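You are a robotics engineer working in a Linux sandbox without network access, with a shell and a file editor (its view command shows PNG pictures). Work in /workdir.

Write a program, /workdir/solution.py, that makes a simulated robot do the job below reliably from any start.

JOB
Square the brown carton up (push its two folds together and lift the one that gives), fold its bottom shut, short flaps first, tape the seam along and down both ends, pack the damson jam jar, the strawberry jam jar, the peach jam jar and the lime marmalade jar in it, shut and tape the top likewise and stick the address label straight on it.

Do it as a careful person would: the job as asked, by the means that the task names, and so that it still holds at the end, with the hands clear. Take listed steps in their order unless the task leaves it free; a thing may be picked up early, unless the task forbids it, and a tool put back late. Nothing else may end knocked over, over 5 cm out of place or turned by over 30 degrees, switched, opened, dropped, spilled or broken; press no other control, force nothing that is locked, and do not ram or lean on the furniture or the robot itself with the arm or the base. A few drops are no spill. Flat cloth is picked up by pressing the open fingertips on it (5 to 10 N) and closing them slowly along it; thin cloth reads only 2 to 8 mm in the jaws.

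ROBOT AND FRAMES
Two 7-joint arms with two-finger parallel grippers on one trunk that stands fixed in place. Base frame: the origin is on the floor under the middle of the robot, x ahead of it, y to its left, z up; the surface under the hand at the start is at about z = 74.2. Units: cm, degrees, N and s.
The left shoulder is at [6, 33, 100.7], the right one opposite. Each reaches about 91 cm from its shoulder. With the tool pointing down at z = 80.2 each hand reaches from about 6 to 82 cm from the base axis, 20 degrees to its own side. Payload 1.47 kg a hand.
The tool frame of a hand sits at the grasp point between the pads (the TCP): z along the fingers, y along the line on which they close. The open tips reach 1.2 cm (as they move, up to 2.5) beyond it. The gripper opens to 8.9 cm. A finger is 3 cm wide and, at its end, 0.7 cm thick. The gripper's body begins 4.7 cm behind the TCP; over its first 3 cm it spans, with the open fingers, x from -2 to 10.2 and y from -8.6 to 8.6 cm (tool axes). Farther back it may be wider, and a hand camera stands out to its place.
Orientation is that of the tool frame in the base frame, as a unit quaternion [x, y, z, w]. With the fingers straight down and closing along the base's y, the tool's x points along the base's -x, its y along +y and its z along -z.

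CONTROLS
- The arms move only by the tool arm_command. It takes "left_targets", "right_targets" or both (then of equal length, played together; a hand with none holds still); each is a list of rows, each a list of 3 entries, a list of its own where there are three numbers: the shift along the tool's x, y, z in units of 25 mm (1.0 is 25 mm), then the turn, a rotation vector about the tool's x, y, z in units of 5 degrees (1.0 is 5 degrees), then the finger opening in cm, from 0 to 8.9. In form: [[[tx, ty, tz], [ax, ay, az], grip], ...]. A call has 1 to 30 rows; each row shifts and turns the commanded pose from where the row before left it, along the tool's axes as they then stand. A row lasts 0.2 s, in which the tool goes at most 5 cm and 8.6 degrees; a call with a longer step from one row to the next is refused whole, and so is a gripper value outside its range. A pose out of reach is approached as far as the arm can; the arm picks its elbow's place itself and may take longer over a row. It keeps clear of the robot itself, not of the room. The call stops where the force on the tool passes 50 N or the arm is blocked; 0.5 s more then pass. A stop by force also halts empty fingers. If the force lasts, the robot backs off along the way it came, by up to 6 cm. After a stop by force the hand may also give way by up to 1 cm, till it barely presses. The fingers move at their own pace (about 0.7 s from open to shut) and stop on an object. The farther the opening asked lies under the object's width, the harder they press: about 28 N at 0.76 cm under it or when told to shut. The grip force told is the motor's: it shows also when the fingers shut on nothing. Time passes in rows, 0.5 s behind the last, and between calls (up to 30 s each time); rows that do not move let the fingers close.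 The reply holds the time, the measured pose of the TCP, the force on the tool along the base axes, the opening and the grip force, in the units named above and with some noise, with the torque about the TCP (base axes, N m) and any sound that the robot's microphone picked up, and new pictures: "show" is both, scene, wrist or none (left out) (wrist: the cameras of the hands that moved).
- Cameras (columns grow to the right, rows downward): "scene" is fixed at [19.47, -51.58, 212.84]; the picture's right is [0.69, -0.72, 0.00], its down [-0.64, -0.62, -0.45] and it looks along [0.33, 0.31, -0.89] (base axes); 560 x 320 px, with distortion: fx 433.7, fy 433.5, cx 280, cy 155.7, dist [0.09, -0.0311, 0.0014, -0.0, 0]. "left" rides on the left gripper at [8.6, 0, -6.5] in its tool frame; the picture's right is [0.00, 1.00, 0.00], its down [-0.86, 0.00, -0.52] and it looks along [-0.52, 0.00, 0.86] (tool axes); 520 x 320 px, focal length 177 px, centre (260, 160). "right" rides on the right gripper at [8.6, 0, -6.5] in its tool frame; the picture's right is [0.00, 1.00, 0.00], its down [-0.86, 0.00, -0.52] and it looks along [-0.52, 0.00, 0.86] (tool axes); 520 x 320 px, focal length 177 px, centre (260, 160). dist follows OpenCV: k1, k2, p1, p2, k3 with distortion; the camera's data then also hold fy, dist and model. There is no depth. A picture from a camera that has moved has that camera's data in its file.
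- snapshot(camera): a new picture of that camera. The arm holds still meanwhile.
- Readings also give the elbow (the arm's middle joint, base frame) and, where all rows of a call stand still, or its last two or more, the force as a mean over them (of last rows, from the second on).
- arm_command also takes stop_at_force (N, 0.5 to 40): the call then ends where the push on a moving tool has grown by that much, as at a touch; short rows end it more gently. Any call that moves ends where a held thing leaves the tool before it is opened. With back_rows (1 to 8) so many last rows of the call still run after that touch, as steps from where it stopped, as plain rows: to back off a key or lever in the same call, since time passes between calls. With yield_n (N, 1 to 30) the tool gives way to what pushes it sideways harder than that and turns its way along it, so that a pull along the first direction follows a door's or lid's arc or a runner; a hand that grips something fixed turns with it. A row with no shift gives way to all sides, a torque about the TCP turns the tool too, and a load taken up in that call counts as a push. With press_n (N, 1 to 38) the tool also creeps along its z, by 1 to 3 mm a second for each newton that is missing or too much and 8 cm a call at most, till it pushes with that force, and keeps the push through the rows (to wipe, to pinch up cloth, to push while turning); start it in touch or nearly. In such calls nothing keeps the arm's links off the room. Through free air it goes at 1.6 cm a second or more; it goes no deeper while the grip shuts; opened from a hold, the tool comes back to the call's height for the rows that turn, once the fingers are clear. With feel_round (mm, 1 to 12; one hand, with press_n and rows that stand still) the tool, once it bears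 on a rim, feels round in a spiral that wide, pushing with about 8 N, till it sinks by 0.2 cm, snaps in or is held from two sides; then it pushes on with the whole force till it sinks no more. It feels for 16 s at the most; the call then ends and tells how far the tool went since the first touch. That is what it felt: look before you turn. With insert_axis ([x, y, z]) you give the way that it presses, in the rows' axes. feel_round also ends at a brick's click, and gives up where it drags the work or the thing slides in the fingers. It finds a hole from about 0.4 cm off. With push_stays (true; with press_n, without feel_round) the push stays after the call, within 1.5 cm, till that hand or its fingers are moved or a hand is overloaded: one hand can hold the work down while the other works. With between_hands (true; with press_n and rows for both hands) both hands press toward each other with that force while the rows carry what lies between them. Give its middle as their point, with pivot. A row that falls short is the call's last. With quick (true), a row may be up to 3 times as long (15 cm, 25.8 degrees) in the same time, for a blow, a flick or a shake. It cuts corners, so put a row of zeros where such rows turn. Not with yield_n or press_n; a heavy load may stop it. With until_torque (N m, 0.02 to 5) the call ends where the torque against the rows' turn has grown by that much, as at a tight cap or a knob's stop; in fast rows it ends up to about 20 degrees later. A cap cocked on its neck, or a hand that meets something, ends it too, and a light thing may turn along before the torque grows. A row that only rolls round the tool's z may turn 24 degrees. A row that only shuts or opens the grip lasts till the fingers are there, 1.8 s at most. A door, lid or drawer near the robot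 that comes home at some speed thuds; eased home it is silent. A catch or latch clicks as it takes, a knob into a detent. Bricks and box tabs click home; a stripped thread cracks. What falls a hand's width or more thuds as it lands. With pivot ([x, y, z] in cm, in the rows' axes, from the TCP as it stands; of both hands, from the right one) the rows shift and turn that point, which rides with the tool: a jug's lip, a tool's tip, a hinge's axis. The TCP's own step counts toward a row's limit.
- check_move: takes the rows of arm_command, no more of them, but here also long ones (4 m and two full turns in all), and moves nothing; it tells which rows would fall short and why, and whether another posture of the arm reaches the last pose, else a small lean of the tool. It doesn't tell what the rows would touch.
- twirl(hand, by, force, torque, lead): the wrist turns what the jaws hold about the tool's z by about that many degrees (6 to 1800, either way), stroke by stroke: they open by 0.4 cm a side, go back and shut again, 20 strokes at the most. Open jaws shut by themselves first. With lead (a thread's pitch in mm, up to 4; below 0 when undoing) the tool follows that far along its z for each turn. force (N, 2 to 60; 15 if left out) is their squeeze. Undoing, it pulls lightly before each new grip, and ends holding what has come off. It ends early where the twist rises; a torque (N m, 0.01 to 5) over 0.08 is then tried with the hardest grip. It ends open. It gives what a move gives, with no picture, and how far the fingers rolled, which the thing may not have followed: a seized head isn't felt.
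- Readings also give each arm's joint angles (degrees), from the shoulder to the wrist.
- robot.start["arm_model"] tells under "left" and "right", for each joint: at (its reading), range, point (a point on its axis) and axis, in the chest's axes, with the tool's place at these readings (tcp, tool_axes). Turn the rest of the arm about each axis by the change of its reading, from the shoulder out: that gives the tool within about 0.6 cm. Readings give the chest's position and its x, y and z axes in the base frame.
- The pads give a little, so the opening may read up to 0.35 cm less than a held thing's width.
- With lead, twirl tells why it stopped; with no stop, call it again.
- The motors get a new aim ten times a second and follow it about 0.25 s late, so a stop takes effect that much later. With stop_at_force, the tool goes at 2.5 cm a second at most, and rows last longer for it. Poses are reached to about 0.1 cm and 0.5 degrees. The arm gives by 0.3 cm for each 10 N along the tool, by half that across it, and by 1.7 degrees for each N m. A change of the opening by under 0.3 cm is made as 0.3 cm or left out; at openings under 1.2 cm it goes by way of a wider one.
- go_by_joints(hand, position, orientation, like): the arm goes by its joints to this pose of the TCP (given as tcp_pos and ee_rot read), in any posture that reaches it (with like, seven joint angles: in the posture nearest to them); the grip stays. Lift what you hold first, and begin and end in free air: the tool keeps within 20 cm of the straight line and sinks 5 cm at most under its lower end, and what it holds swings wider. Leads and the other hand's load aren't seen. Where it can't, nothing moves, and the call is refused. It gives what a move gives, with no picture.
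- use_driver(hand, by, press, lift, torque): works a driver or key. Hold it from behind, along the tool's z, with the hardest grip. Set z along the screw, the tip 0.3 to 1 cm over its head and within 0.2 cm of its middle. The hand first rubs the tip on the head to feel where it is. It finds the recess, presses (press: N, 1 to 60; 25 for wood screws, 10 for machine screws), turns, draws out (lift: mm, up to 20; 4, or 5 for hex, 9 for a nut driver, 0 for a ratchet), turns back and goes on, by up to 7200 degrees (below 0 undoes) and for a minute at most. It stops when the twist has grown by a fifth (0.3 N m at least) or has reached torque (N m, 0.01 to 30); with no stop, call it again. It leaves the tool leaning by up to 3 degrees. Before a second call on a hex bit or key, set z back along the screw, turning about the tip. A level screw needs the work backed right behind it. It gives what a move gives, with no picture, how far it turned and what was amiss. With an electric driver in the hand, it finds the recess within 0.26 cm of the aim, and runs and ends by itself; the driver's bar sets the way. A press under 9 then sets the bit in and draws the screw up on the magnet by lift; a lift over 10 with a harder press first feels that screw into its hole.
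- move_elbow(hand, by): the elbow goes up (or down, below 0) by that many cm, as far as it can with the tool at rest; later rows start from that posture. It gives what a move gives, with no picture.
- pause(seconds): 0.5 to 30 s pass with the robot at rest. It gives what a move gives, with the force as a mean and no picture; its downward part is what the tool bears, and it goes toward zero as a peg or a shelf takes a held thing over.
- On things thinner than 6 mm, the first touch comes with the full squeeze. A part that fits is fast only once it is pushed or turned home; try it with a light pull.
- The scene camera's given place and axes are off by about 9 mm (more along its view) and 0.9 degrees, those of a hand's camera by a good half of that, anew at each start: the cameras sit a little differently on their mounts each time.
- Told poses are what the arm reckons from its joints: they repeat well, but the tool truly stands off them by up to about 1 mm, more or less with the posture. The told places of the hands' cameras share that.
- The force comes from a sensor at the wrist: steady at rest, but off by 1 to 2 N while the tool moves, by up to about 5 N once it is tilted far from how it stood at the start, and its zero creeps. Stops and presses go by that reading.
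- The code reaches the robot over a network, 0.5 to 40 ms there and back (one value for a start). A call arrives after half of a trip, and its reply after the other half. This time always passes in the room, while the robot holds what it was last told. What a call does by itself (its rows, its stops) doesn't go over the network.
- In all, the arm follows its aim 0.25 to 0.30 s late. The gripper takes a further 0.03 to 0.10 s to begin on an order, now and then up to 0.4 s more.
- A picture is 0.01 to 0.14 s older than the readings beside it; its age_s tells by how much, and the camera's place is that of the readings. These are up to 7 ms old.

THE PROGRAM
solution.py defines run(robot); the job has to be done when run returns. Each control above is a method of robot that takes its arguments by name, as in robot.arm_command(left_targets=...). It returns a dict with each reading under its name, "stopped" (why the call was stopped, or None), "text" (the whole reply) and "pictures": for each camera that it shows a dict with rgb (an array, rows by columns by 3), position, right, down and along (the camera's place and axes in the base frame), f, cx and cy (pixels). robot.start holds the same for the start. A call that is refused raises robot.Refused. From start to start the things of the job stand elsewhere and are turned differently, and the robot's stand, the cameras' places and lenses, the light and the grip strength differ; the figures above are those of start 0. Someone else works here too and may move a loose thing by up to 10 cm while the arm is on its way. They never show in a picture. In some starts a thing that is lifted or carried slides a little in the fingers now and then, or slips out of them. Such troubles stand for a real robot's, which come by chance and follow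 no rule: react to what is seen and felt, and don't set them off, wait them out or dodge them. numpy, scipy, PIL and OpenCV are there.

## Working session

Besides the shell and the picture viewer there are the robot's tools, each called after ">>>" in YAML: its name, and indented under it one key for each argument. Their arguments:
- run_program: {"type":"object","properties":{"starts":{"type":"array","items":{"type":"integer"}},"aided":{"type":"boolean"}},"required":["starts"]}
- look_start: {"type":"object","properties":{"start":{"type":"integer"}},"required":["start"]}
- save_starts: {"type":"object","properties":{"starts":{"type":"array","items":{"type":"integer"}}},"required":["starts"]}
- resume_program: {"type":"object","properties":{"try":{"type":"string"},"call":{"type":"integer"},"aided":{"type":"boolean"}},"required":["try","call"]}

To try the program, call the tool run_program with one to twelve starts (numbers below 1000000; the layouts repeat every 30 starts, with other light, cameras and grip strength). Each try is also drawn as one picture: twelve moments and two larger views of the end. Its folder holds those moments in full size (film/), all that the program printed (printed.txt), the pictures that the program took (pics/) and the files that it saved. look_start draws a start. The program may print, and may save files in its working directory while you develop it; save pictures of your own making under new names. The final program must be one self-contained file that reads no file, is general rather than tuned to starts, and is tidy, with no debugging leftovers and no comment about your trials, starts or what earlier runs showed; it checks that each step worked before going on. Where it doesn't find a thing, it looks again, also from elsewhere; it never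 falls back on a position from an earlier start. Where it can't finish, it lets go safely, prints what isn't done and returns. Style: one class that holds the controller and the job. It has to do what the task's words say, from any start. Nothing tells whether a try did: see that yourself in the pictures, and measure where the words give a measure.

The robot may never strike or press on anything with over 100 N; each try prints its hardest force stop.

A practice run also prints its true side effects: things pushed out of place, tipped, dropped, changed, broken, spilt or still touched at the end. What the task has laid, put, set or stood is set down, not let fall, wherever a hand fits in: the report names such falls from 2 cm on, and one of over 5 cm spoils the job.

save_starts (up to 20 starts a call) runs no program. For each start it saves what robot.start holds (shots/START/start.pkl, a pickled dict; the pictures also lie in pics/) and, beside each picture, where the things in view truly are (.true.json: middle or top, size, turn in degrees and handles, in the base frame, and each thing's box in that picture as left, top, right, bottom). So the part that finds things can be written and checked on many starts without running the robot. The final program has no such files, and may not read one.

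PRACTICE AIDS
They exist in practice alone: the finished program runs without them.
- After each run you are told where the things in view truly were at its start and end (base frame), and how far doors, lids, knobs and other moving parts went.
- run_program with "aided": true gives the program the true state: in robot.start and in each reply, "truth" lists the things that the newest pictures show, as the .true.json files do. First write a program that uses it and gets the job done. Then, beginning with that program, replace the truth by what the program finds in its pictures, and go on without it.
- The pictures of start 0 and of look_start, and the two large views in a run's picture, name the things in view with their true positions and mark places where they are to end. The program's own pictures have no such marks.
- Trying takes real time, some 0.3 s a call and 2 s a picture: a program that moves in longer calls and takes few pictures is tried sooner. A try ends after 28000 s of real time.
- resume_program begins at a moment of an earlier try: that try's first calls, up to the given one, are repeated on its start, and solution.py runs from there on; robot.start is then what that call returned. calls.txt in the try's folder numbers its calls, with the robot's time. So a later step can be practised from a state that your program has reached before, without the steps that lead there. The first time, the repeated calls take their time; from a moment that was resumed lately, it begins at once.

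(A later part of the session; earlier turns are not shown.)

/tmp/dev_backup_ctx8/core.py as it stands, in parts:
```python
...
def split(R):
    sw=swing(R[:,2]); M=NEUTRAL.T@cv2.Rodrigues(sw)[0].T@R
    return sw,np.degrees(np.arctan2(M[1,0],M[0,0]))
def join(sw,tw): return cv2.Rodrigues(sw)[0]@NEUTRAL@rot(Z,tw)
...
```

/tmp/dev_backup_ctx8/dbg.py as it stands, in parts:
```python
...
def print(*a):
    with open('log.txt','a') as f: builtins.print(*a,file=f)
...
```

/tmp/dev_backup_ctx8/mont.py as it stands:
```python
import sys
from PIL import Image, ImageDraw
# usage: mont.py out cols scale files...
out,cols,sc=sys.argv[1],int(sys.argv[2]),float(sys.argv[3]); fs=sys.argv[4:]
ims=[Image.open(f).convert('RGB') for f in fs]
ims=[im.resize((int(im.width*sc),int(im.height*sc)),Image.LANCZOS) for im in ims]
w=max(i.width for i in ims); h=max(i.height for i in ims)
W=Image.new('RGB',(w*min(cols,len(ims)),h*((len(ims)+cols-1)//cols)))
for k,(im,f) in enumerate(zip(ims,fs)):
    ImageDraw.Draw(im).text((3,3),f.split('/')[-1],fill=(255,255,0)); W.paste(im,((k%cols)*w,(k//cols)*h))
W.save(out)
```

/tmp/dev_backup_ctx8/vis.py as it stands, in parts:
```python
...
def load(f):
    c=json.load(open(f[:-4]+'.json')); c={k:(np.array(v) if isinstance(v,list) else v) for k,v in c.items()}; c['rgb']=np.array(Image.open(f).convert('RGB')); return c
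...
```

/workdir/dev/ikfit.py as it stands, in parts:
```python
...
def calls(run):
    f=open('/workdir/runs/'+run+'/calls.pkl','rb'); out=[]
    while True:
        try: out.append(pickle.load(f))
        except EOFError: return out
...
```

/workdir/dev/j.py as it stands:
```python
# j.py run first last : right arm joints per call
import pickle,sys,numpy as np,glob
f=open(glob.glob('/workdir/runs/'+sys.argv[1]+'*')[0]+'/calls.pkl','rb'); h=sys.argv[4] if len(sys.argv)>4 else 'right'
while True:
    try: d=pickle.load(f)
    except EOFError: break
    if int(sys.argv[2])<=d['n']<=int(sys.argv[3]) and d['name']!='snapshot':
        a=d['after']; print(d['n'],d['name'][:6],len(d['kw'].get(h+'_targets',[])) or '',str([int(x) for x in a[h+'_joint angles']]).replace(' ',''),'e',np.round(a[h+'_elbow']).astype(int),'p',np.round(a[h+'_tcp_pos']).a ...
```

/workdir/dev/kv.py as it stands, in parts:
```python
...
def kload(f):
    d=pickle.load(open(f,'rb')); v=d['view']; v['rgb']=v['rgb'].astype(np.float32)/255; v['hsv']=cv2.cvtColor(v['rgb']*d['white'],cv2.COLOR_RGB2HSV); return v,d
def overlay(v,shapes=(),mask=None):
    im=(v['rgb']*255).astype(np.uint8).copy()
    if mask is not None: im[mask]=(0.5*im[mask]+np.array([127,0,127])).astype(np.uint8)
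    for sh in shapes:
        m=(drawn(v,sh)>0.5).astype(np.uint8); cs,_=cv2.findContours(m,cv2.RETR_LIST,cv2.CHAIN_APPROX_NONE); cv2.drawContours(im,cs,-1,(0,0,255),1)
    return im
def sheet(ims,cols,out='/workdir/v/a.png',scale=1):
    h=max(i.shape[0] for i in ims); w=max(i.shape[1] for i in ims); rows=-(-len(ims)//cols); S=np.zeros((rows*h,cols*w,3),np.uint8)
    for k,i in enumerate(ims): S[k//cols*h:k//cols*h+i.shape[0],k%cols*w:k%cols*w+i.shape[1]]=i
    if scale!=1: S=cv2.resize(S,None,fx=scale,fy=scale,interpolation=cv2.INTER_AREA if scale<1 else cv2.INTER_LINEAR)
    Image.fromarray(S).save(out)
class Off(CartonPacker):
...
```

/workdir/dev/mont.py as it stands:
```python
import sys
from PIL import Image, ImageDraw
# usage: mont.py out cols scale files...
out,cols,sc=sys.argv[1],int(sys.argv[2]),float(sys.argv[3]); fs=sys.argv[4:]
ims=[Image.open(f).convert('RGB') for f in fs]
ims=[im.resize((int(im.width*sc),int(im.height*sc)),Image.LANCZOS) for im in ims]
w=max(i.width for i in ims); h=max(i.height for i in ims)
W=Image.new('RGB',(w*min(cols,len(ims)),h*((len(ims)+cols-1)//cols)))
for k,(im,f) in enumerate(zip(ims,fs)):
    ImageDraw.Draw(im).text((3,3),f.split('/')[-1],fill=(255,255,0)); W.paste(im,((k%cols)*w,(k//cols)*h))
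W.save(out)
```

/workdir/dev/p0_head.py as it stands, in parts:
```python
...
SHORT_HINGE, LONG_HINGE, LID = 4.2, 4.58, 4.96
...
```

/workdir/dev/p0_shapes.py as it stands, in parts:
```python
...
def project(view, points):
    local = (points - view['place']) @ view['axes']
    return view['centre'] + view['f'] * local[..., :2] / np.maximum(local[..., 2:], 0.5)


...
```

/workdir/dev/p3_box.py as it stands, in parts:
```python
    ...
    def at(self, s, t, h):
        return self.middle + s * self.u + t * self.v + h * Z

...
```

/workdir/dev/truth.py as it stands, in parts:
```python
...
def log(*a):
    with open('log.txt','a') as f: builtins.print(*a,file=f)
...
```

View /workdir/v/a.png

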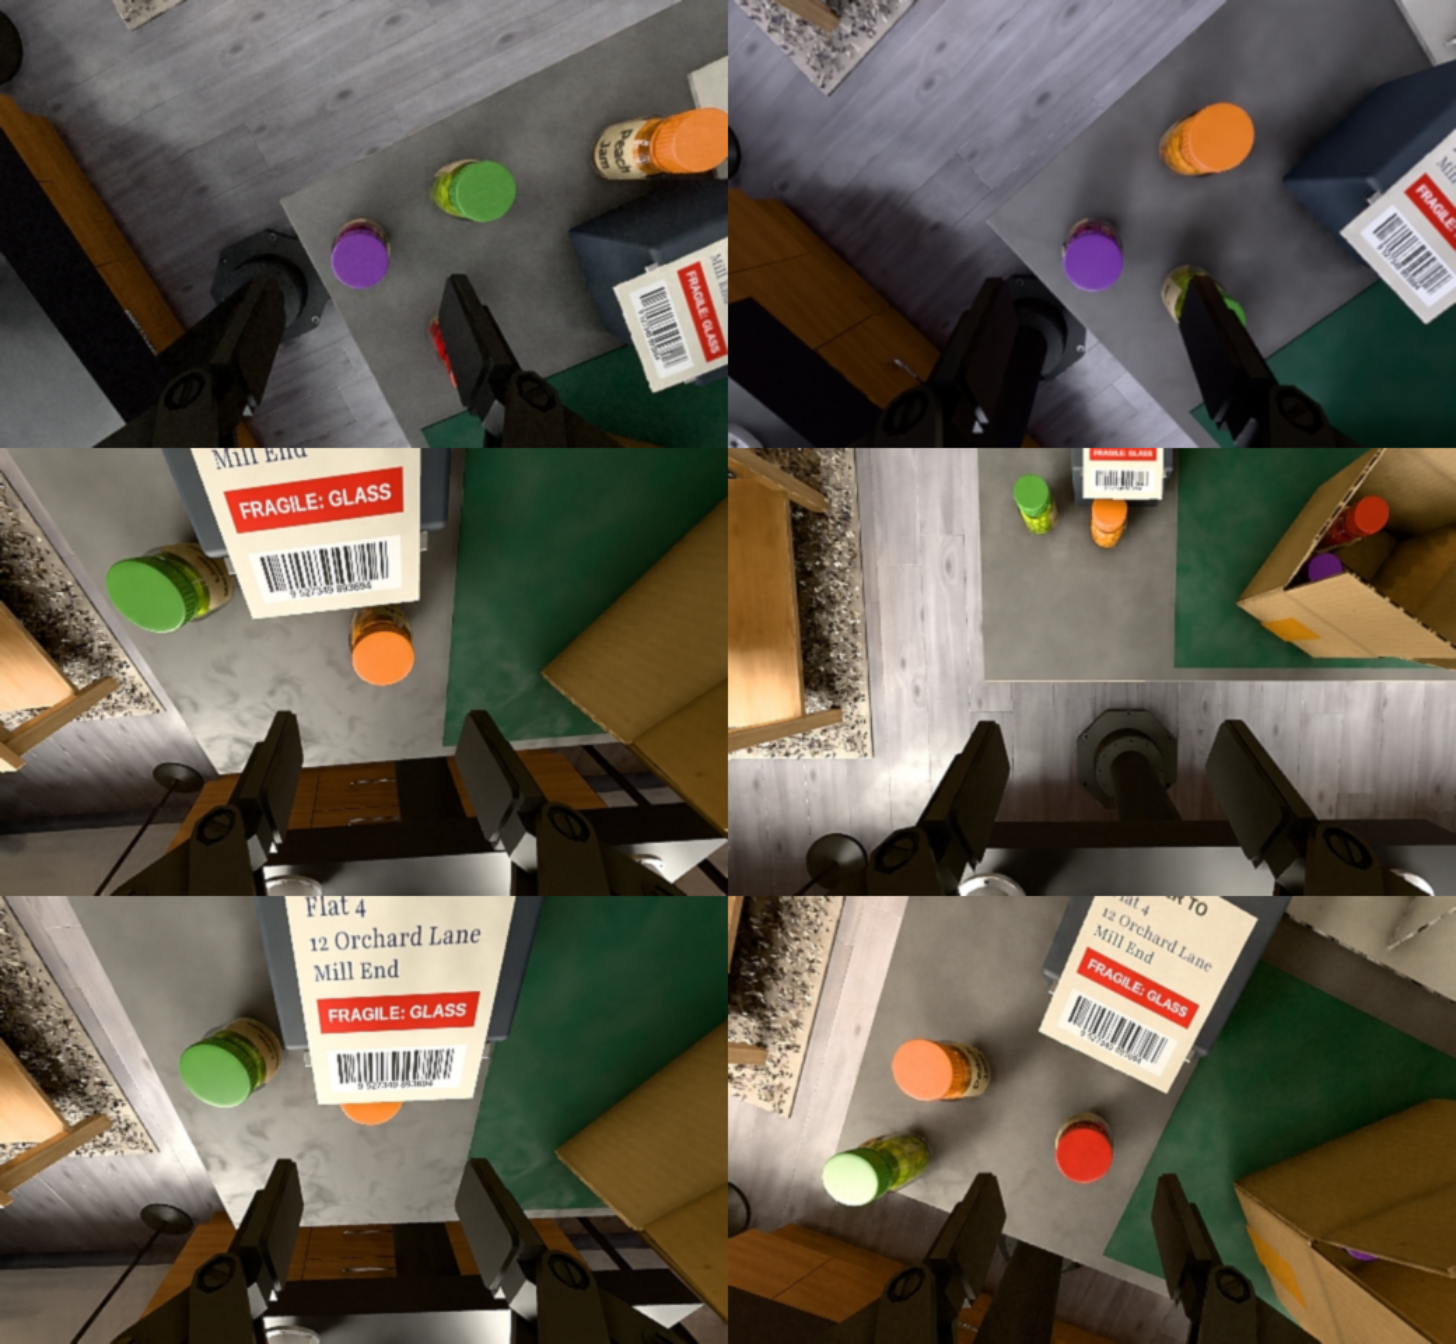

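```bash
cd /workdir && for r in 63 64 65; do grep -E "carton fit|true|TROUBLE" runs/066_start$r/log.txt | awk '($1>=74 && $1<=104) || $1=="true"' | cut -c1-110 | sed -n 4,26p | grep -B6 -A4 TROUBLE; echo; done; awk '$1>=186 && $1<=226 || /!!/' runs/066_start88/log.txt | cut -c1-200 | head -40
```

```text
83 carton fit on flaps [ 60.3  -21.77 -41.94  -0.36  55.22   0.03   0.03] 0.86
83 carton fit on flaps [ 60.24 -21.77 -44.72   4.48  55.19   0.14   0.08] 0.85
83 carton fit on flaps [ 60.29 -21.69 -41.92  -1.36  55.08   0.11   0.04] 0.86
85 carton fit on flaps [ 60.45 -21.64 -45.13   2.82  55.05   0.1   -0.17] 0.81
85 carton fit on flaps [  61.9   -20.11 -106.    -10.27   54.98   -0.09    0.02] 0.53
85 carton fit on flaps [ 60.39 -21.52 -42.76  -1.37  55.01   0.03  -0.07] 0.8
85 TROUBLE the carton is not to be seen as it should stand L[-16.4,8.0,17.0] F[-0.5,0.7,0.2] w0.0 [-5,0,44,121
93 carton fit on flaps [ 60.53 -21.46 -43.23   2.75  68.23   4.98  -1.24] 0.92
93 carton fit on flaps [ 60.53 -21.46 -43.23   2.75  68.23   4.98  -1.24] 0.92
93 carton fit on flaps [ 59.34 -22.74 -43.4    1.81  71.18 -10.01  48.52] 0.89
      true [60.6,-21.3,85.8] -41.0 wall 89.9

85 carton fit on flaps [ 59.65 -17.07 -36.25   1.86  55.08   0.19   0.14] 0.87
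85 carton fit on flaps [ 59.63 -17.05 -34.78  -1.78  55.04   0.24   0.11] 0.86
85 carton fit on flaps [ 59.64 -17.15 -35.91   2.65  55.02   0.15   0.13] 0.87
87 carton fit on flaps [ 59.58 -16.82 -38.52   3.64  55.09   0.03   0.02] 0.86
87 carton fit on flaps [ 60.85 -15.65  64.7  -12.9   55.02  -0.27  -0.2 ] 0.68
87 carton fit on flaps [ 59.52 -16.82 -37.48   1.62  55.2    0.02   0.03] 0.86
87 TROUBLE the carton is not to be seen as it should stand L[-16.4,8.1,17.2] F[0.1,0.7,1.1] w0.0 [-6,-12,43,13
95 carton fit on flaps [ 59.83 -16.48 -35.48  -2.27  69.05   6.87  -3.65] 0.93
95 carton fit on flaps [ 59.83 -16.48 -35.48  -2.27  69.05   6.87  -3.65] 0.93
95 carton fit on flaps [ 59.95 -16.37 -25.27  -9.19  53.36  51.39  61.53] 0.69
      true [59.5,-17.2,85.8] -35.8 wall 90.6

95 carton fit on flaps [ 59.77 -22.75 -43.12  -1.13  55.15  -0.03  -0.05] 0.88
95 carton fit on flaps [ 59.81 -22.77 -42.91   0.25  55.19  -0.08  -0.07] 0.87
95 carton fit on flaps [ 59.79 -22.75 -43.42  -1.09  55.17  -0.01  -0.03] 0.88
97 carton fit on flaps [ 59.81 -22.5  -42.02   1.86  55.17  -0.02   0.02] 0.86
97 carton fit on flaps [ 59.81 -22.49 -41.39  -0.56  55.07  -0.01   0.03] 0.87
97 carton fit on flaps [ 59.78 -22.47 -41.79  -0.37  55.05  -0.01   0.02] 0.86
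97 TROUBLE the carton is not to be seen as it should stand L[-16.4,7.9,17.1] F[0.1,0.1,0.5] w0.0 [0,0,39,120,5

  !! 125 go_by_joints the robot refused a move (it found no way there; nothing moved)
  !! 164  ['right hand out of reach, approached as far as the arm can: row 1'] [[22, 60, 27, 58, 46, 28, -11], [-21, -40, 47, 155, -5, -2, 157]]
  !! 172  ['right hand out of reach, approached as far as the arm can: row 1'] [[22, 60, 27, 58, 46, 28, -11], [-23, -47, 55, 157, -13, -2, 171]]
  !! 178  ['right hand out of reach, approached as far as the arm can: row 1'] [[22, 60, 27, 58, 46, 28, -11], [-44, -13, 99, 149, 76, -38, 90]]
  !! 189 go_by_joints the robot refused a move (it found no way there; nothing moved)
  !! 191 go_by_joints the robot refused a move (it found no way there; nothing moved)
  !! 194 go_by_joints the robot refused a move (it found no way there; nothing moved)
  !! 197 stopped in row 3 (right hand): the held thing left the tool; the commanded pose is now the measured one [] [[-7, -29, 1, 119, 0, 90, -6], [-48, 34, 17, 89, 11, 35, -45]]
197 TROUBLE the tape gun slipped out of the fingers L[-66.3,24.9,23.7] F[0.2,0.2,-0.1] w0.0 [-7,-29,1,119,0,90,-6] R[30.8,-24.7,2.9] F[-0.0,-1.3,-0.1] w0.0 [-48,34,17,89,11,35,-45] snap
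  !! 203 stopped in row 4 (right hand): the force on the tool passed its limit at 57 N (the readings are from after the [] [[-7, -29, 1, 119, 0, 90, -6], [-62, 47, 36, 97, 24, 6, -71]]
203 TROUBLE hard stop L[-66.4,24.9,23.7] F[0.4,0.3,-0.1] w0.0 [-7,-29,1,119,0,90,-6] R[32.6,-23.7,-5.0] F[-1.7,-2.5,5.0] w0.0 [-62,47,36,97,24,6,-71]
  !! 209 stopped in row 5 (right hand): the force on the tool passed its limit at 57 N (the readings are from after the [] [[-7, -29, 1, 119, 0, 90, -6], [-63, 49, 37, 97, 24, 6, -72]]
209 TROUBLE hard stop L[-66.4,24.9,23.7] F[0.3,0.2,0.0] w0.0 [-7,-29,1,119,0,90,-6] R[32.6,-23.6,-5.5] F[0.1,-3.5,4.7] w0.0 [-63,49,37,97,24,6,-72]
  !! 214 stopped in row 6 (right hand): the force on the tool passed its limit at 50 N (the readings are from after the [] [[-7, -29, 1, 119, 0, 90, -6], [-61, 46, 34, 97, 24, 10, -68]]
214 TROUBLE hard stop L[-66.4,24.9,23.7] F[0.4,0.1,0.2] w0.0 [-7,-29,1,119,0,90,-6] R[31.6,-23.7,-5.4] F[-0.4,-0.4,3.2] w0.6 [-61,46,34,97,24,10,-68]
214 TROUBLE hard stop L[-66.4,24.9,23.7] F[0.4,0.1,0.2] w0.0 [-7,-29,1,119,0,90,-6] R[31.6,-23.7,-5.4] F[-0.4,-0.4,3.2] w0.6 [-61,46,34,97,24,10,-68]
222 carton fit on flaps [ 64.71 -29.63 -46.09  -1.96  90.    90.    90.  ] 0.97
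222 carton fit on flaps [ 64.72 -29.83 -46.71   0.35  78.14  14.94  11.59] 0.76
222 carton fit on flaps [ 64.72 -29.61 -46.79  -0.65  94.85  80.1   83.7 ] 0.97
224 carton fit on flaps [ 64.65 -29.64 -46.64  -0.4   90.    80.11  83.71] 0.97
224 tape [0.36 0.34 0.34 0.33 0.33 0.33 0.34]
  !! 273 stopped in row 8 (left hand): the force on the tool passed its limit at 58 N (the readings are from after the  [] [[-7, 80, 69, 109, -6, -50, -52], [-99, 84, 75, 118, -3, 34, -82]]
```

```bash
cd /workdir && awk '$1>=172 && $1<=197' runs/066_start88/log.txt | sed -E 's/ LF[^]]*\]//' | cut -c1-250; python3 dev/j.py 066_start88 178 204; python3 - <<'P'
import pickle
f=open('/workdir/runs/066_start88/calls.pkl','rb')
while True:
    try: c=pickle.load(f)
    except EOFError: break
    if 178<=c['n']<=199 and c['after'].get('heard'): print(c['n'],c['after']['heard'],c['after']['right_gripper_width'])
    if c['n']==197: print(c['after']['text'][:900])
P
```

```text
173 roll -11.7 -0.9 54 180 f=-6.4,1.6 at [-11.6,-0.9] aim [-11.1,-0.6] F[-6.5,-0.7,-2.5] rip
174 roll -11.6 -2.4 54 180 f=-5.5,1.1 at [-11.6,-2.4] aim [-11.0,-2.1] F[-5.5,-1.4,-3.0] rip
175 roll -11.6 -3.9 54 180 f=-6.3,0.9 at [-11.6,-4.0] aim [-10.9,-3.6] F[-6.3,-1.4,-3.2] rip
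176 roll -11.6 -5.4 54 180 f=-6.3,1.0 at [-11.6,-5.4] aim [-10.9,-5.1] F[-6.4,-1.3,-3.1]
177 roll -11.6 -6.8 54 180 f=-5.1,1.2 at [-11.6,-6.8] aim [-10.9,-6.5] F[-5.1,-1.7,-2.9]
177 down near wall L[-1.1,6.0,5.6] F[1.0,-0.9,19.1] w0.0 [22,60,27,58,46,28,-11] R[-23.7,1.3,11.5] F[-5.1,-1.7,-2.9] w2.2 [-35,-48,70,161,-9,-14,176] roller[-11.6,0.2,-6.8]
179 roll -11.4 -6.8 48 180 f=-4.1,0.3 at [-11.4,-7.0] aim [-10.8,-6.5] F[-4.1,-1.0,-3.8]
180 roll -11.4 -6.8 44 180 f=-8.4,3.0 at [-11.5,-6.9] aim [-10.7,-6.5] F[-8.4,-1.9,-1.1]
181 roll -11.5 -6.8 41 180 f=-12.9,6.4 at [-11.7,-7.0] aim [-10.8,-6.6] F[-13.0,-2.5,2.3]
182 roll -11.7 -6.8 38 180 f=-11.5,6.3 at [-12.0,-7.0] aim [-11.0,-6.6] F[-11.6,-2.6,2.2]
183 roll -12.0 -6.8 35 180 f=-11.0,7.6 at [-12.4,-6.9] aim [-11.3,-6.6] F[-11.0,-2.4,3.5]
184 cut L[-1.0,6.0,5.5] F[3.4,-0.6,18.7] w0.0 [22,60,27,58,46,28,-11] R[-24.1,1.2,13.5] F[-0.1,-1.8,-3.3] w2.2 [-16,-16,68,141,98,-25,68] roller[-14.6,0.1,-6.8]
197 TROUBLE the tape gun slipped out of the fingers L[-66.3,24.9,23.7] F[0.2,0.2,-0.1] w0.0 [-7,-29,1,119,0,90,-6] R[30.8,-24.7,2.9] F[-0.0,-1.3,-0.1] w0.0 [-48,34,17,89,11,35,-45] snap
178 move_e  [-44,-13,99,149,76,-38,90] e [  4 -24 129] p [ 47 -12  98] F [-4  2 -3] 
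179 arm_co 6 [-22,-12,73,147,79,-31,83] e [  4 -26 130] p [ 48 -13  99] F [-4  2 -4] 
180 arm_co 4 [-19,-17,66,145,85,-22,78] e [  1 -26 129] p [ 49 -13 100] F [-7  5 -1] 
181 arm_co 3 [-18,-17,62,142,96,-18,66] e [  1 -26 129] p [ 50 -14 101] F [-11   8   2] 
182 arm_co 3 [-9,-13,51,137,109,-19,50] e [  3 -28 130] p [ 50 -14 101] F [-10   7   2] 
183 arm_co 3 [1,-11,37,132,122,-19,34] e [  4 -30 130] p [ 50 -15 102] F [-9  6  4] 
184 arm_co 8 [-16,-16,68,141,98,-25,68] e [  1 -26 129] p [ 47 -11 101] F [-1 -1 -3] 
186 arm_co  [-16,-16,68,141,98,-25,68] e [  1 -26 129] p [ 47 -11 101] F [-1 -1 -4] 
187 arm_co 5 [14,-11,23,102,145,-44,-4] e [  4 -31 130] p [ 49 -14 119] F [-1 -1 -4] 
188 go_by_  [14,-11,24,102,145,-44,-3] e [  4 -31 130] p [ 49 -14 119] F [-1 -1 -4] 
190 arm_co 7 [3,-7,15,97,127,-16,7] e [  7 -32 130] p [ 63 -24 130] F [-1 -1 -4] 
192 arm_co 5 [63,-6,-55,99,74,8,51] e [ 10 -35 130] p [ 70 -31 133] F [-1 -1 -3] 
193 go_by_  [0,3,-6,97,26,30,99] e [ 13 -34 130] p [ 72 -38 121] F [-1 -1 -3] 
195 arm_co 10 [-17,25,-5,81,35,56,41] e [ 22 -39 125] p [ 72 -50 104] F [-2 -1 -4] 
196 go_by_  [-38,40,9,59,-1,72,-31] e [ 24 -47 120] p [ 65 -69  99] F [-1 -1 -4] 
197 arm_co 6 [-48,34,17,89,11,35,-45] e [ 21 -48 122] p [ 66 -69  91] F [-1 -1  0] stopped in row 3 (right hand):
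198 arm_co 3 [-47,29,16,79,10,50,-41] e [ 20 -46 124] p [ 66 -69 102] F [-1 -1  0] 
199 arm_co 1 [-47,29,16,79,10,50,-41] e [ 20 -46 124] p [ 66 -69 102] F [-1 -1  0] 
200 go_by_  [-4,-13,0,102,0,90,-4] e [  4 -33 130] p [ 46 -36 114] F [-1 -1  0] 
201 go_by_  [-38,40,9,58,0,73,-32] e [ 24 -47 120] p [ 65 -69  99] F [-1 -1  0] 
202 arm_co 5 [-62,47,36,97,25,7,-71] e [ 20 -53 117] p [ 67 -70  83] F [-4  1 32] 
203 arm_co 10 [-62,47,36,97,24,6,-71] e [ 20 -53 117] p [ 67 -70  83] F [-3  0  5] stopped in row 4 (right hand):
204 arm_co 5 [-60,28,31,92,22,28,-56] e [ 17 -47 125] p [ 67 -70 102] F [-1 -1  0] 
187 snap 2.21
clock: 348.1
left_tcp_pos: [38.02, 35.91, 112.01]
left_ee_rot: [1.0, 0.0, 0.001, 0.0]
left_contact_force: [0.3, 0.0, -0.1]
left_torque: [-0.01, 0.05, -0.01]
left_gripper_width: 0.0
left_finger_force: 20.9
left_joint angles: [-7.8, -29.2, 1.8, 119.0, 0.9, 90.1, -6.2]
left_elbow: [-3.61, 31.51, 128.8]
right_tcp_pos: [65.93, -69.23, 90.89]
right_ee_rot: [0.971, 0.009, 0.241, -0.005]
right_contact_force: [-1.0, -0.9, -0.1]
right_torque: [0.1, -0.14, 0.05]
right_gripper_width: 0.0
right_finger_force: 21.6
right_joint angles: [-48.2, 34.7, 17.2, 89.1, 11.9, 35.6, -45.3]
right_elbow: [21.01, -47.51, 121.9]
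right joints allow a turn about the tool's z of: [240.0, -160.0]
chest position: [0.0, -0.01, 100.7]
chest axes: [[1.0, -0.0001, 0.0], [0.0001, 1.0, 0.0], [0.0, 0.0, 1.0]]
stopped in row 3 (right hand): the held thing left the tool; the commanded pose is now the measured one
```

```bash
cd /workdir && ls runs/066_start88 | grep -v "^k" ; ls runs/066_start88/film runs/066_start88/pics | head -40; cat runs/066_start88/*.txt | grep -iE "side effect|pushed|dropped|tipped|fell" | head
```

```text
calls.pkl
calls.txt
film
film.png
log.txt
pics
printed.txt
solution.py
states.pkl
runs/066_start88/film:
00_0s.png
01_38s.png
02_62s.png
03_96s.png
04_132s.png
05_175s.png
06_231s.png
07_286s.png
08_387s.png
09_506s.png
10_544s.png
11_597s.png

runs/066_start88/pics:
000_left.json
000_left.png
000_right.json
000_right.png
000_scene.json
000_scene.png
005_right.json
005_right.png
009_left.json
009_left.png
010_right.json
010_right.png
014_left.json
014_left.png
015_right.json
015_right.png
019_left.json
019_left.png
020_right.json
020_right.png
024_right.json
024_right.png
026_right.json
026_right.png
033_right.json
```

```bash
cd /workdir && python3 dev/mont.py v/a.png 2 1 runs/066_start88/film/07*.png runs/066_start88/film/08*.png runs/066_start88/film/09*.png runs/066_start88/film/11*.png; python3 - <<'P'
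import glob,pickle,re
for d in sorted(glob.glob('/workdir/runs/06[356]*')):
    f=open(d+'/calls.pkl','rb'); sn=[]
    while True:
        try: c=pickle.load(f)
        except EOFError: break
        if 'snap' in (c['after'].get('heard') or ''): sn.append(c['n'])
    L={int(l.split()[0]):l for l in open(d+'/log.txt') if re.match(r'\d+ roll',l)}
    print(d[14:],[ ' '.join(L[n].split()[2:7]) if n in L else 'late %d'%n for n in sn])
P
```

```text
063_start61 []
063_start66 ['late 164', '11.5 -4.5 3 0 f=6.0,-0.7', 'late 431', '-11.4 -6.8 44 180 f=-3.9,0.0']
063_start72 ['late 177']
063_start80 ['late 166']
065_start61 ['late 164', '11.4 -4.5 3 0 f=5.1,-0.2', '-11.7 -5.4 54 180 f=-5.2,0.7', 'late 411']
065_start66 ['late 163', '11.6 -4.5 3 0 f=4.8,-0.9', '-11.6 -5.4 54 180 f=-3.7,-0.1', '-11.5 -6.8 44 180 f=-4.6,0.4']
065_start72 ['late 175']
065_start73 ['late 172', '11.5 -4.5 3 0 f=4.0,-0.5', '-11.6 -5.4 54 180 f=-5.2,0.3', 'late 460']
065_start75 ['late 173', '11.5 -4.5 3 0 f=5.0,-0.7', '-11.6 -5.4 54 180 f=-2.8,-0.4', '-11.5 -6.8 41 180 f=-7.3,2.3']
065_start79 ['late 166', '11.4 -4.5 3 0 f=4.5,-0.5', '-11.8 -5.4 54 180 f=-4.9,0.6', 'late 495']
065_start80 ['late 166', '11.6 -4.5 3 0 f=4.1,-0.4', '-11.8 -5.4 54 180 f=-5.0,0.5', 'late 483']
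065_start88 []
066_start62 ['late 168']
066_start63 ['late 183']
066_start64 ['-10.9 -6.8 44 180 f=-4.6,-0.5']
066_start65 []
066_start67 ['late 168']
066_start68 ['-11.6 -6.8 41 180 f=-7.3,2.9']
066_start72 ['late 172']
066_start88 ['late 187']
```

View /workdir/v/a.png

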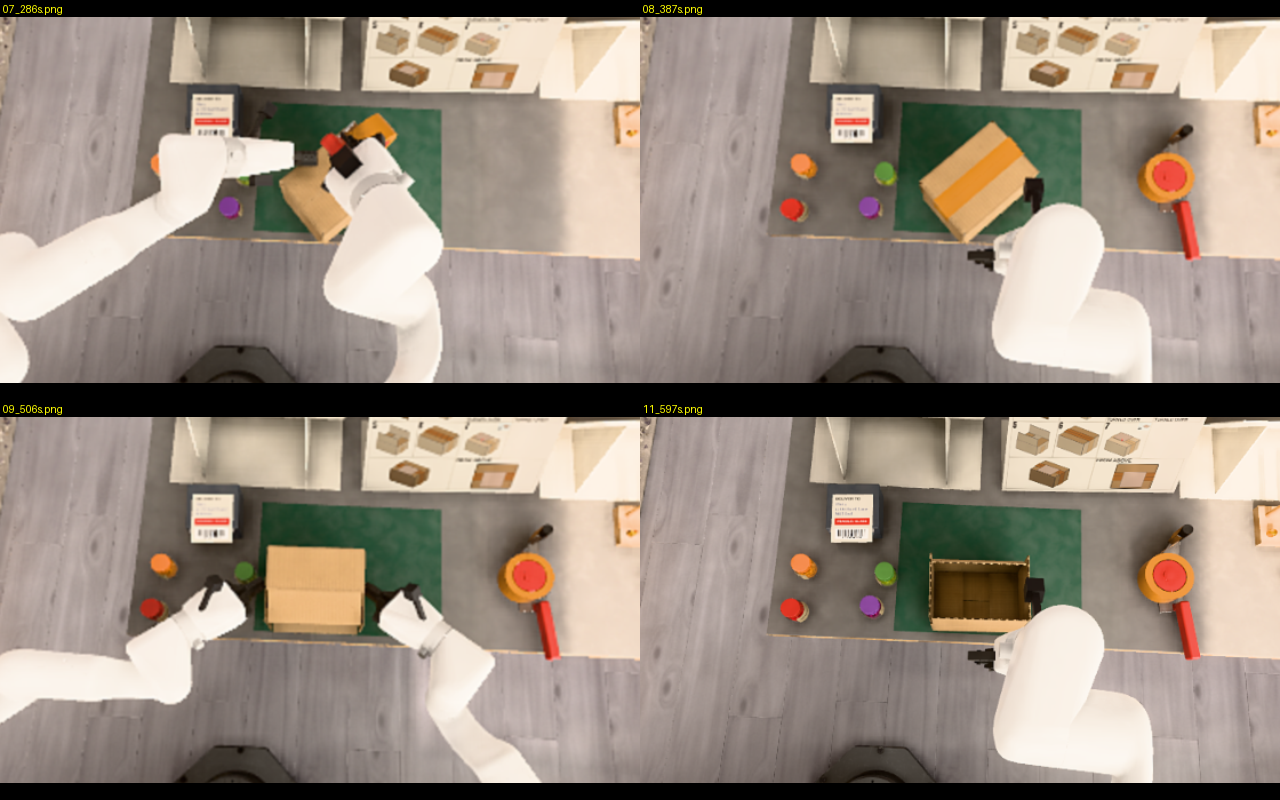

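```bash
cd /workdir && for r in 065_start61 065_start75 066_start64; do grep -E " tape \[" runs/$r/log.txt; done; cat > /tmp/j3.py <<'P'
exec(open('/workdir/dev/kv.py').read())
import re
ims=[]
for r in ('065_start61','065_start75','066_start64'):
    ns=[int(l.split()[0]) for l in open(f'/workdir/runs/{r}/log.txt') if ' tape [' in l]
    fs=sorted(glob.glob(f'/workdir/runs/{r}/k*.pkl'))
    for i,n in enumerate(ns):
        if i%3==0: continue
        f=[f for f in fs if int(re.search(r'k(\d+)_',f).group(1))<=n][-1]
        v,d=kload(f); o=Off(d); im=overlay(v); s=10.38 if d['hand']=='right' else -10.38
        for h in range(0,10): 
            c=project(v,o.at(s,4,LID-h)); cv2.circle(im,(int(c[0]),int(c[1])),1,(0,0,255) if h%5 else (255,0,0),-1)
        ims.append(im[20:260,130:390])
sheet(ims,4,scale=1.45)
P
python3 /tmp/j3.py
```

```text
174 tape [0.42 0.43 0.43 0.44 0.43 0.44 0.45]
177 tape [0.28 0.25 0.24]
180 tape [0.45 0.46 0.45]
425 tape [0.4  0.41 0.42 0.42 0.42 0.41 0.44]
428 tape [0.19 0.21 0.22]
431 tape [0.52 0.52 0.52]
185 tape [0.36 0.36 0.34 0.34 0.35 0.36 0.37]
188 tape [0.43 0.44 0.44]
191 tape [0.47 0.46 0.46]
446 tape [0.35 0.34 0.34 0.33 0.32 0.32 0.32]
449 tape [0.49 0.48 0.47]
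452 tape [0.46 0.44 0.44]
194 tape [0.47 0.46 0.46 0.46 0.47 0.47 0.48]
197 tape [0.17 0.17 0.18]
200 tape [0.54 0.52 0.52]
```

View /workdir/v/a.png

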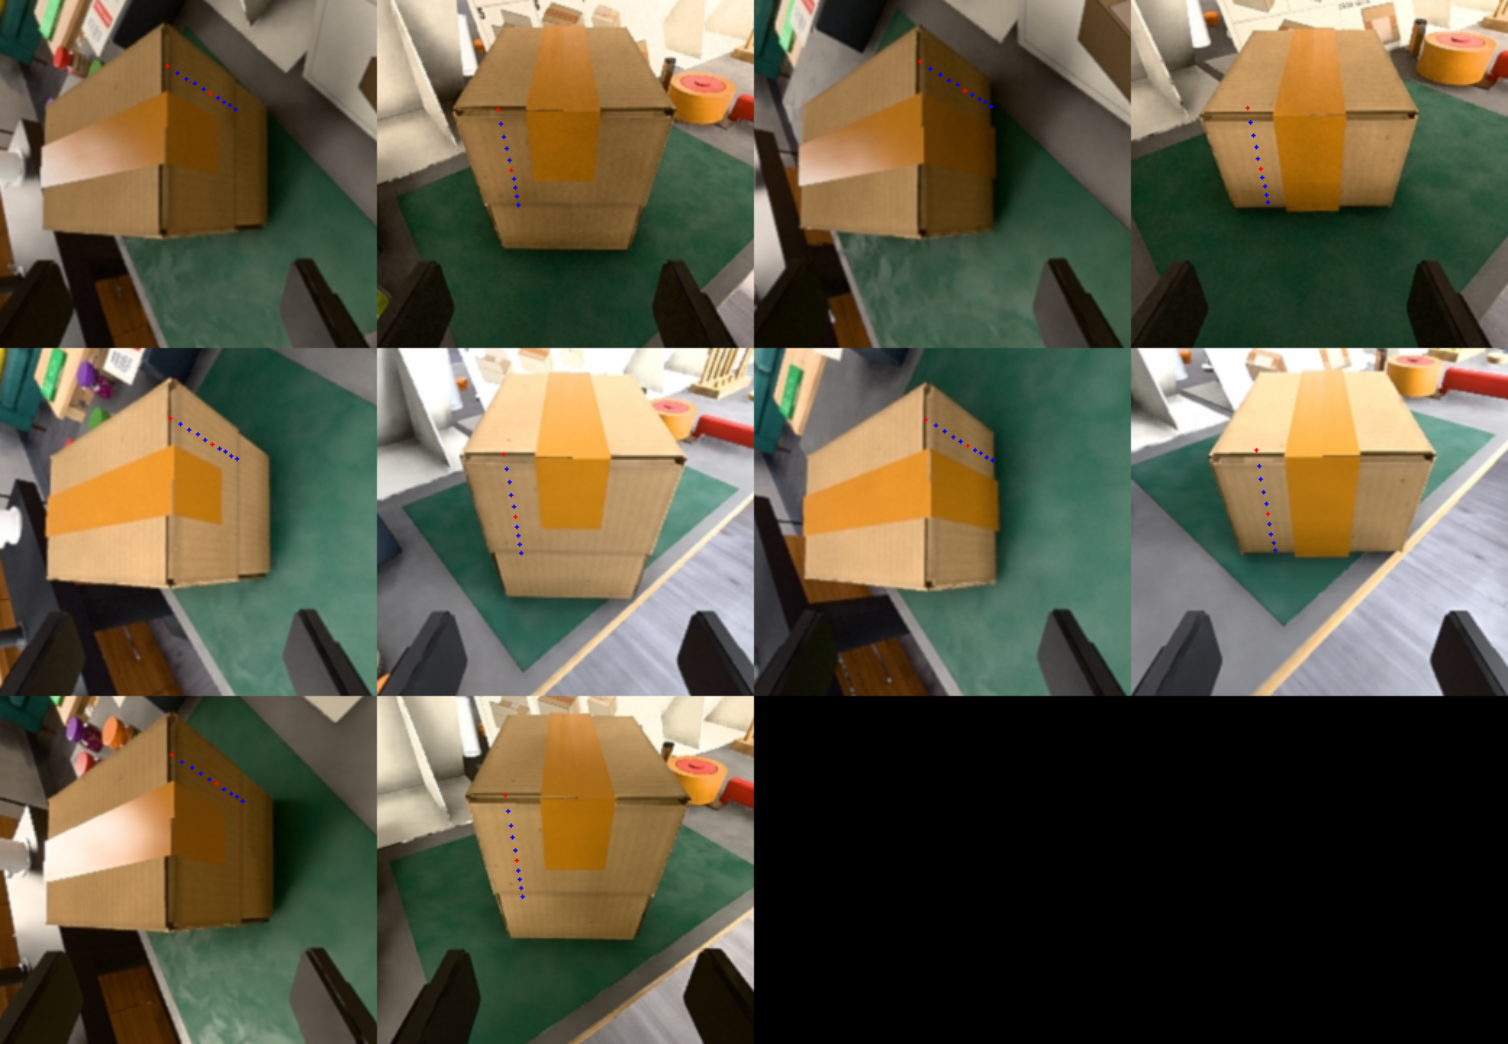

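```bash
cd /workdir && python3 - <<'P'
import pickle,glob
for f in sorted(glob.glob('runs/065_start61/k4[23]*.pkl'))[:4]:
    d=pickle.load(open(f,'rb')); print(f,list(d['truth']))
d=pickle.load(open(sorted(glob.glob('runs/065_start61/k3[5-7]*right.pkl'))[-2],'rb'))
for n,t in d['truth'].items():
    if 'tape' in n or 'gun' in n: print(n,t)
f=open('runs/065_start61/calls.pkl','rb')
while True:
    try: c=pickle.load(f)
    except EOFError: break
    if c['after'].get('heard') and c['n']>340 and c['n']<415: print(c['n'],c['after']['heard'],end='; ')
P
echo; awk '$1>=355 && $1<=412' runs/065_start61/log.txt | grep -E " roll| cut" | sed -E 's/ LF[^]]*\]//' | cut -c1-130 | sed -n '1,7p;26,50p'
```

```text
runs/065_start61/k425_right.pkl ['brown carton', 'lime marmalade jar', 'address label', 'back top flap', 'left top flap', 'front top flap', 'right top flap', 'back wall', 'left wall', 'right wall', 'left bottom flap', 'back bottom flap', 'front bottom flap']
runs/065_start61/k427_right.pkl ['brown carton', 'lime marmalade jar', 'address label', 'right top flap', 'right wall', 'back top flap', 'back wall', 'red tape gun', 'carton leaflet', 'front top flap', 'back bottom flap', 'left top flap', 'front bottom flap', 'left bottom flap', 'left wall', 'press plunger']
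runs/065_start61/k430_left.pkl ['brown carton', 'address label', 'left wall', 'left top flap', 'front top flap', 'back top flap', 'back wall', 'right top flap', 'label feeder', 'right wall', 'biscuit press leaflet', 'red tape gun']
runs/065_start61/k434_left.pkl ['brown carton', 'address label', 'label feeder', 'left top flap', 'left wall', 'front top flap', 'back top flap', 'biscuit press leaflet', 'right top flap', 'back wall', 'right wall', 'red tape gun']
red tape gun {'name': 'red tape gun', 'centre': [55.5, -54.0, 95.9], 'size': [30.7, 12.5, 5.8], 'yaw': 0.0, 'tilt': 34, 'foot_top_z': [84.8, 107.0], 'handles': [[47.8, -55.8, 101.2]]}
361 rip; 362 rip, snap, rip; 363 rip; 364 rip; 371 rip; 373 rip; 374 rip; 375 rip; 385 rip; 386 rip; 387 rip, rip; 388 rip; 389 rip; 391 rip; 398 rip; 399 rip; 401 rip, snap, rip; 402 rip; 411 snap; 
359 roll 12.8 -6.0 3 0 f=0.3,0.0 at [11.8,-5.9] aim [11.9,-5.9] F[0.1,0.9,-3.3]
360 roll 11.8 -6.0 3 0 f=3.4,0.1 at [11.4,-5.8] aim [10.9,-5.9] F[3.2,0.7,-3.2]
361 roll 11.4 -6.0 3 0 f=4.7,0.0 at [11.4,-5.8] aim [10.5,-5.9] F[4.5,0.8,-3.3] rip
362 roll 11.4 -4.5 3 0 f=5.1,-0.2 at [11.3,-4.3] aim [10.4,-4.4] F[4.9,0.7,-3.5] rip, snap, rip
363 roll 11.3 -3.0 3 0 f=5.0,-0.8 at [11.3,-2.8] aim [10.4,-2.9] F[4.8,1.0,-4.1] rip
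364 roll 11.3 -1.5 3 0 f=5.0,0.0 at [11.3,-1.3] aim [10.3,-1.4] F[4.8,1.2,-3.3] rip
365 roll 11.3 -0.2 3 0 f=2.3,1.5 at [11.2,-0.0] aim [10.8,-0.1] F[2.1,1.0,-1.8]
391 roll -10.3 0.9 48 90 f=0.4,5.4 at [-10.1,0.9] aim [-10.4,0.6] F[0.2,0.3,2.1] rip
392 roll -10.8 0.8 49 108 f=-0.8,5.1 at [-10.6,0.8] aim [-10.8,0.6] F[-1.0,1.0,1.8]
393 roll -11.2 0.6 50 126 f=-2.1,2.8 at [-11.3,0.4] aim [-11.1,0.5] F[-2.3,0.9,-0.5]
394 roll -11.5 0.3 51 144 f=-1.6,4.6 at [-11.3,0.3] aim [-11.4,0.2] F[-1.8,0.9,1.3]
395 roll -11.8 -0.2 52 162 f=-3.3,7.1 at [-11.4,0.3] aim [-11.5,-0.1] F[-3.5,0.8,3.8]
396 roll -11.9 -0.1 52 162 f=-2.5,0.9 at [-11.9,-0.4] aim [-11.7,-0.0] F[-2.7,1.2,-2.4]
397 roll -12.0 -0.6 54 180 f=-0.9,-0.1 at [-11.8,-0.8] aim [-11.7,-0.5] F[-1.1,1.2,-3.4]
398 roll -11.8 -0.9 54 180 f=-4.5,0.4 at [-11.8,-1.0] aim [-11.2,-0.6] F[-4.7,0.9,-2.9] rip
399 roll -11.8 -2.4 54 180 f=-4.9,0.1 at [-11.8,-2.4] aim [-11.1,-2.1] F[-5.1,1.5,-3.2] rip
400 roll -11.8 -3.9 54 180 f=-5.1,0.6 at [-11.7,-3.9] aim [-11.1,-3.6] F[-5.3,1.3,-2.7]
401 roll -11.7 -5.4 54 180 f=-5.2,0.7 at [-11.7,-5.4] aim [-11.1,-5.1] F[-5.4,1.2,-2.6] rip, snap, rip
402 roll -11.7 -6.8 54 180 f=-5.3,0.9 at [-11.7,-6.8] aim [-11.1,-6.5] F[-5.5,1.2,-2.4] rip
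402 down near wall L[-0.1,5.9,5.2] F[1.8,-0.1,19.4] w0.0 [-3,59,55,90,49,4,-30] R[-23.9,1.5,11.5] F[-5.5,1.2,-2.4] w2.2 [31,18,36,
403 roll -11.7 -6.8 48 180 f=-4.3,0.3 at [-11.7,-6.9] aim [-11.2,-6.5] F[-4.5,0.9,-3.0]
404 roll -11.7 -6.8 44 180 f=-5.2,0.7 at [-11.6,-6.8] aim [-11.0,-6.5] F[-5.4,1.1,-2.6]
405 roll -11.6 -6.8 41 180 f=-9.5,3.4 at [-11.9,-6.6] aim [-11.0,-6.6] F[-9.7,0.8,0.1]
406 roll -11.9 -6.8 38 180 f=-9.3,4.2 at [-12.2,-6.5] aim [-11.2,-6.6] F[-9.5,1.3,0.9]
407 roll -12.2 -6.8 35 180 f=-11.4,6.6 at [-12.5,-6.5] aim [-11.5,-6.6] F[-11.6,0.8,3.3]
408 cut L[-0.1,5.9,5.2] F[2.0,-0.0,19.4] w0.0 [-3,59,55,90,49,4,-30] R[-24.2,1.4,13.5] F[0.4,1.2,-3.4] w2.2 [26,3,39,154,65,-48,10
```

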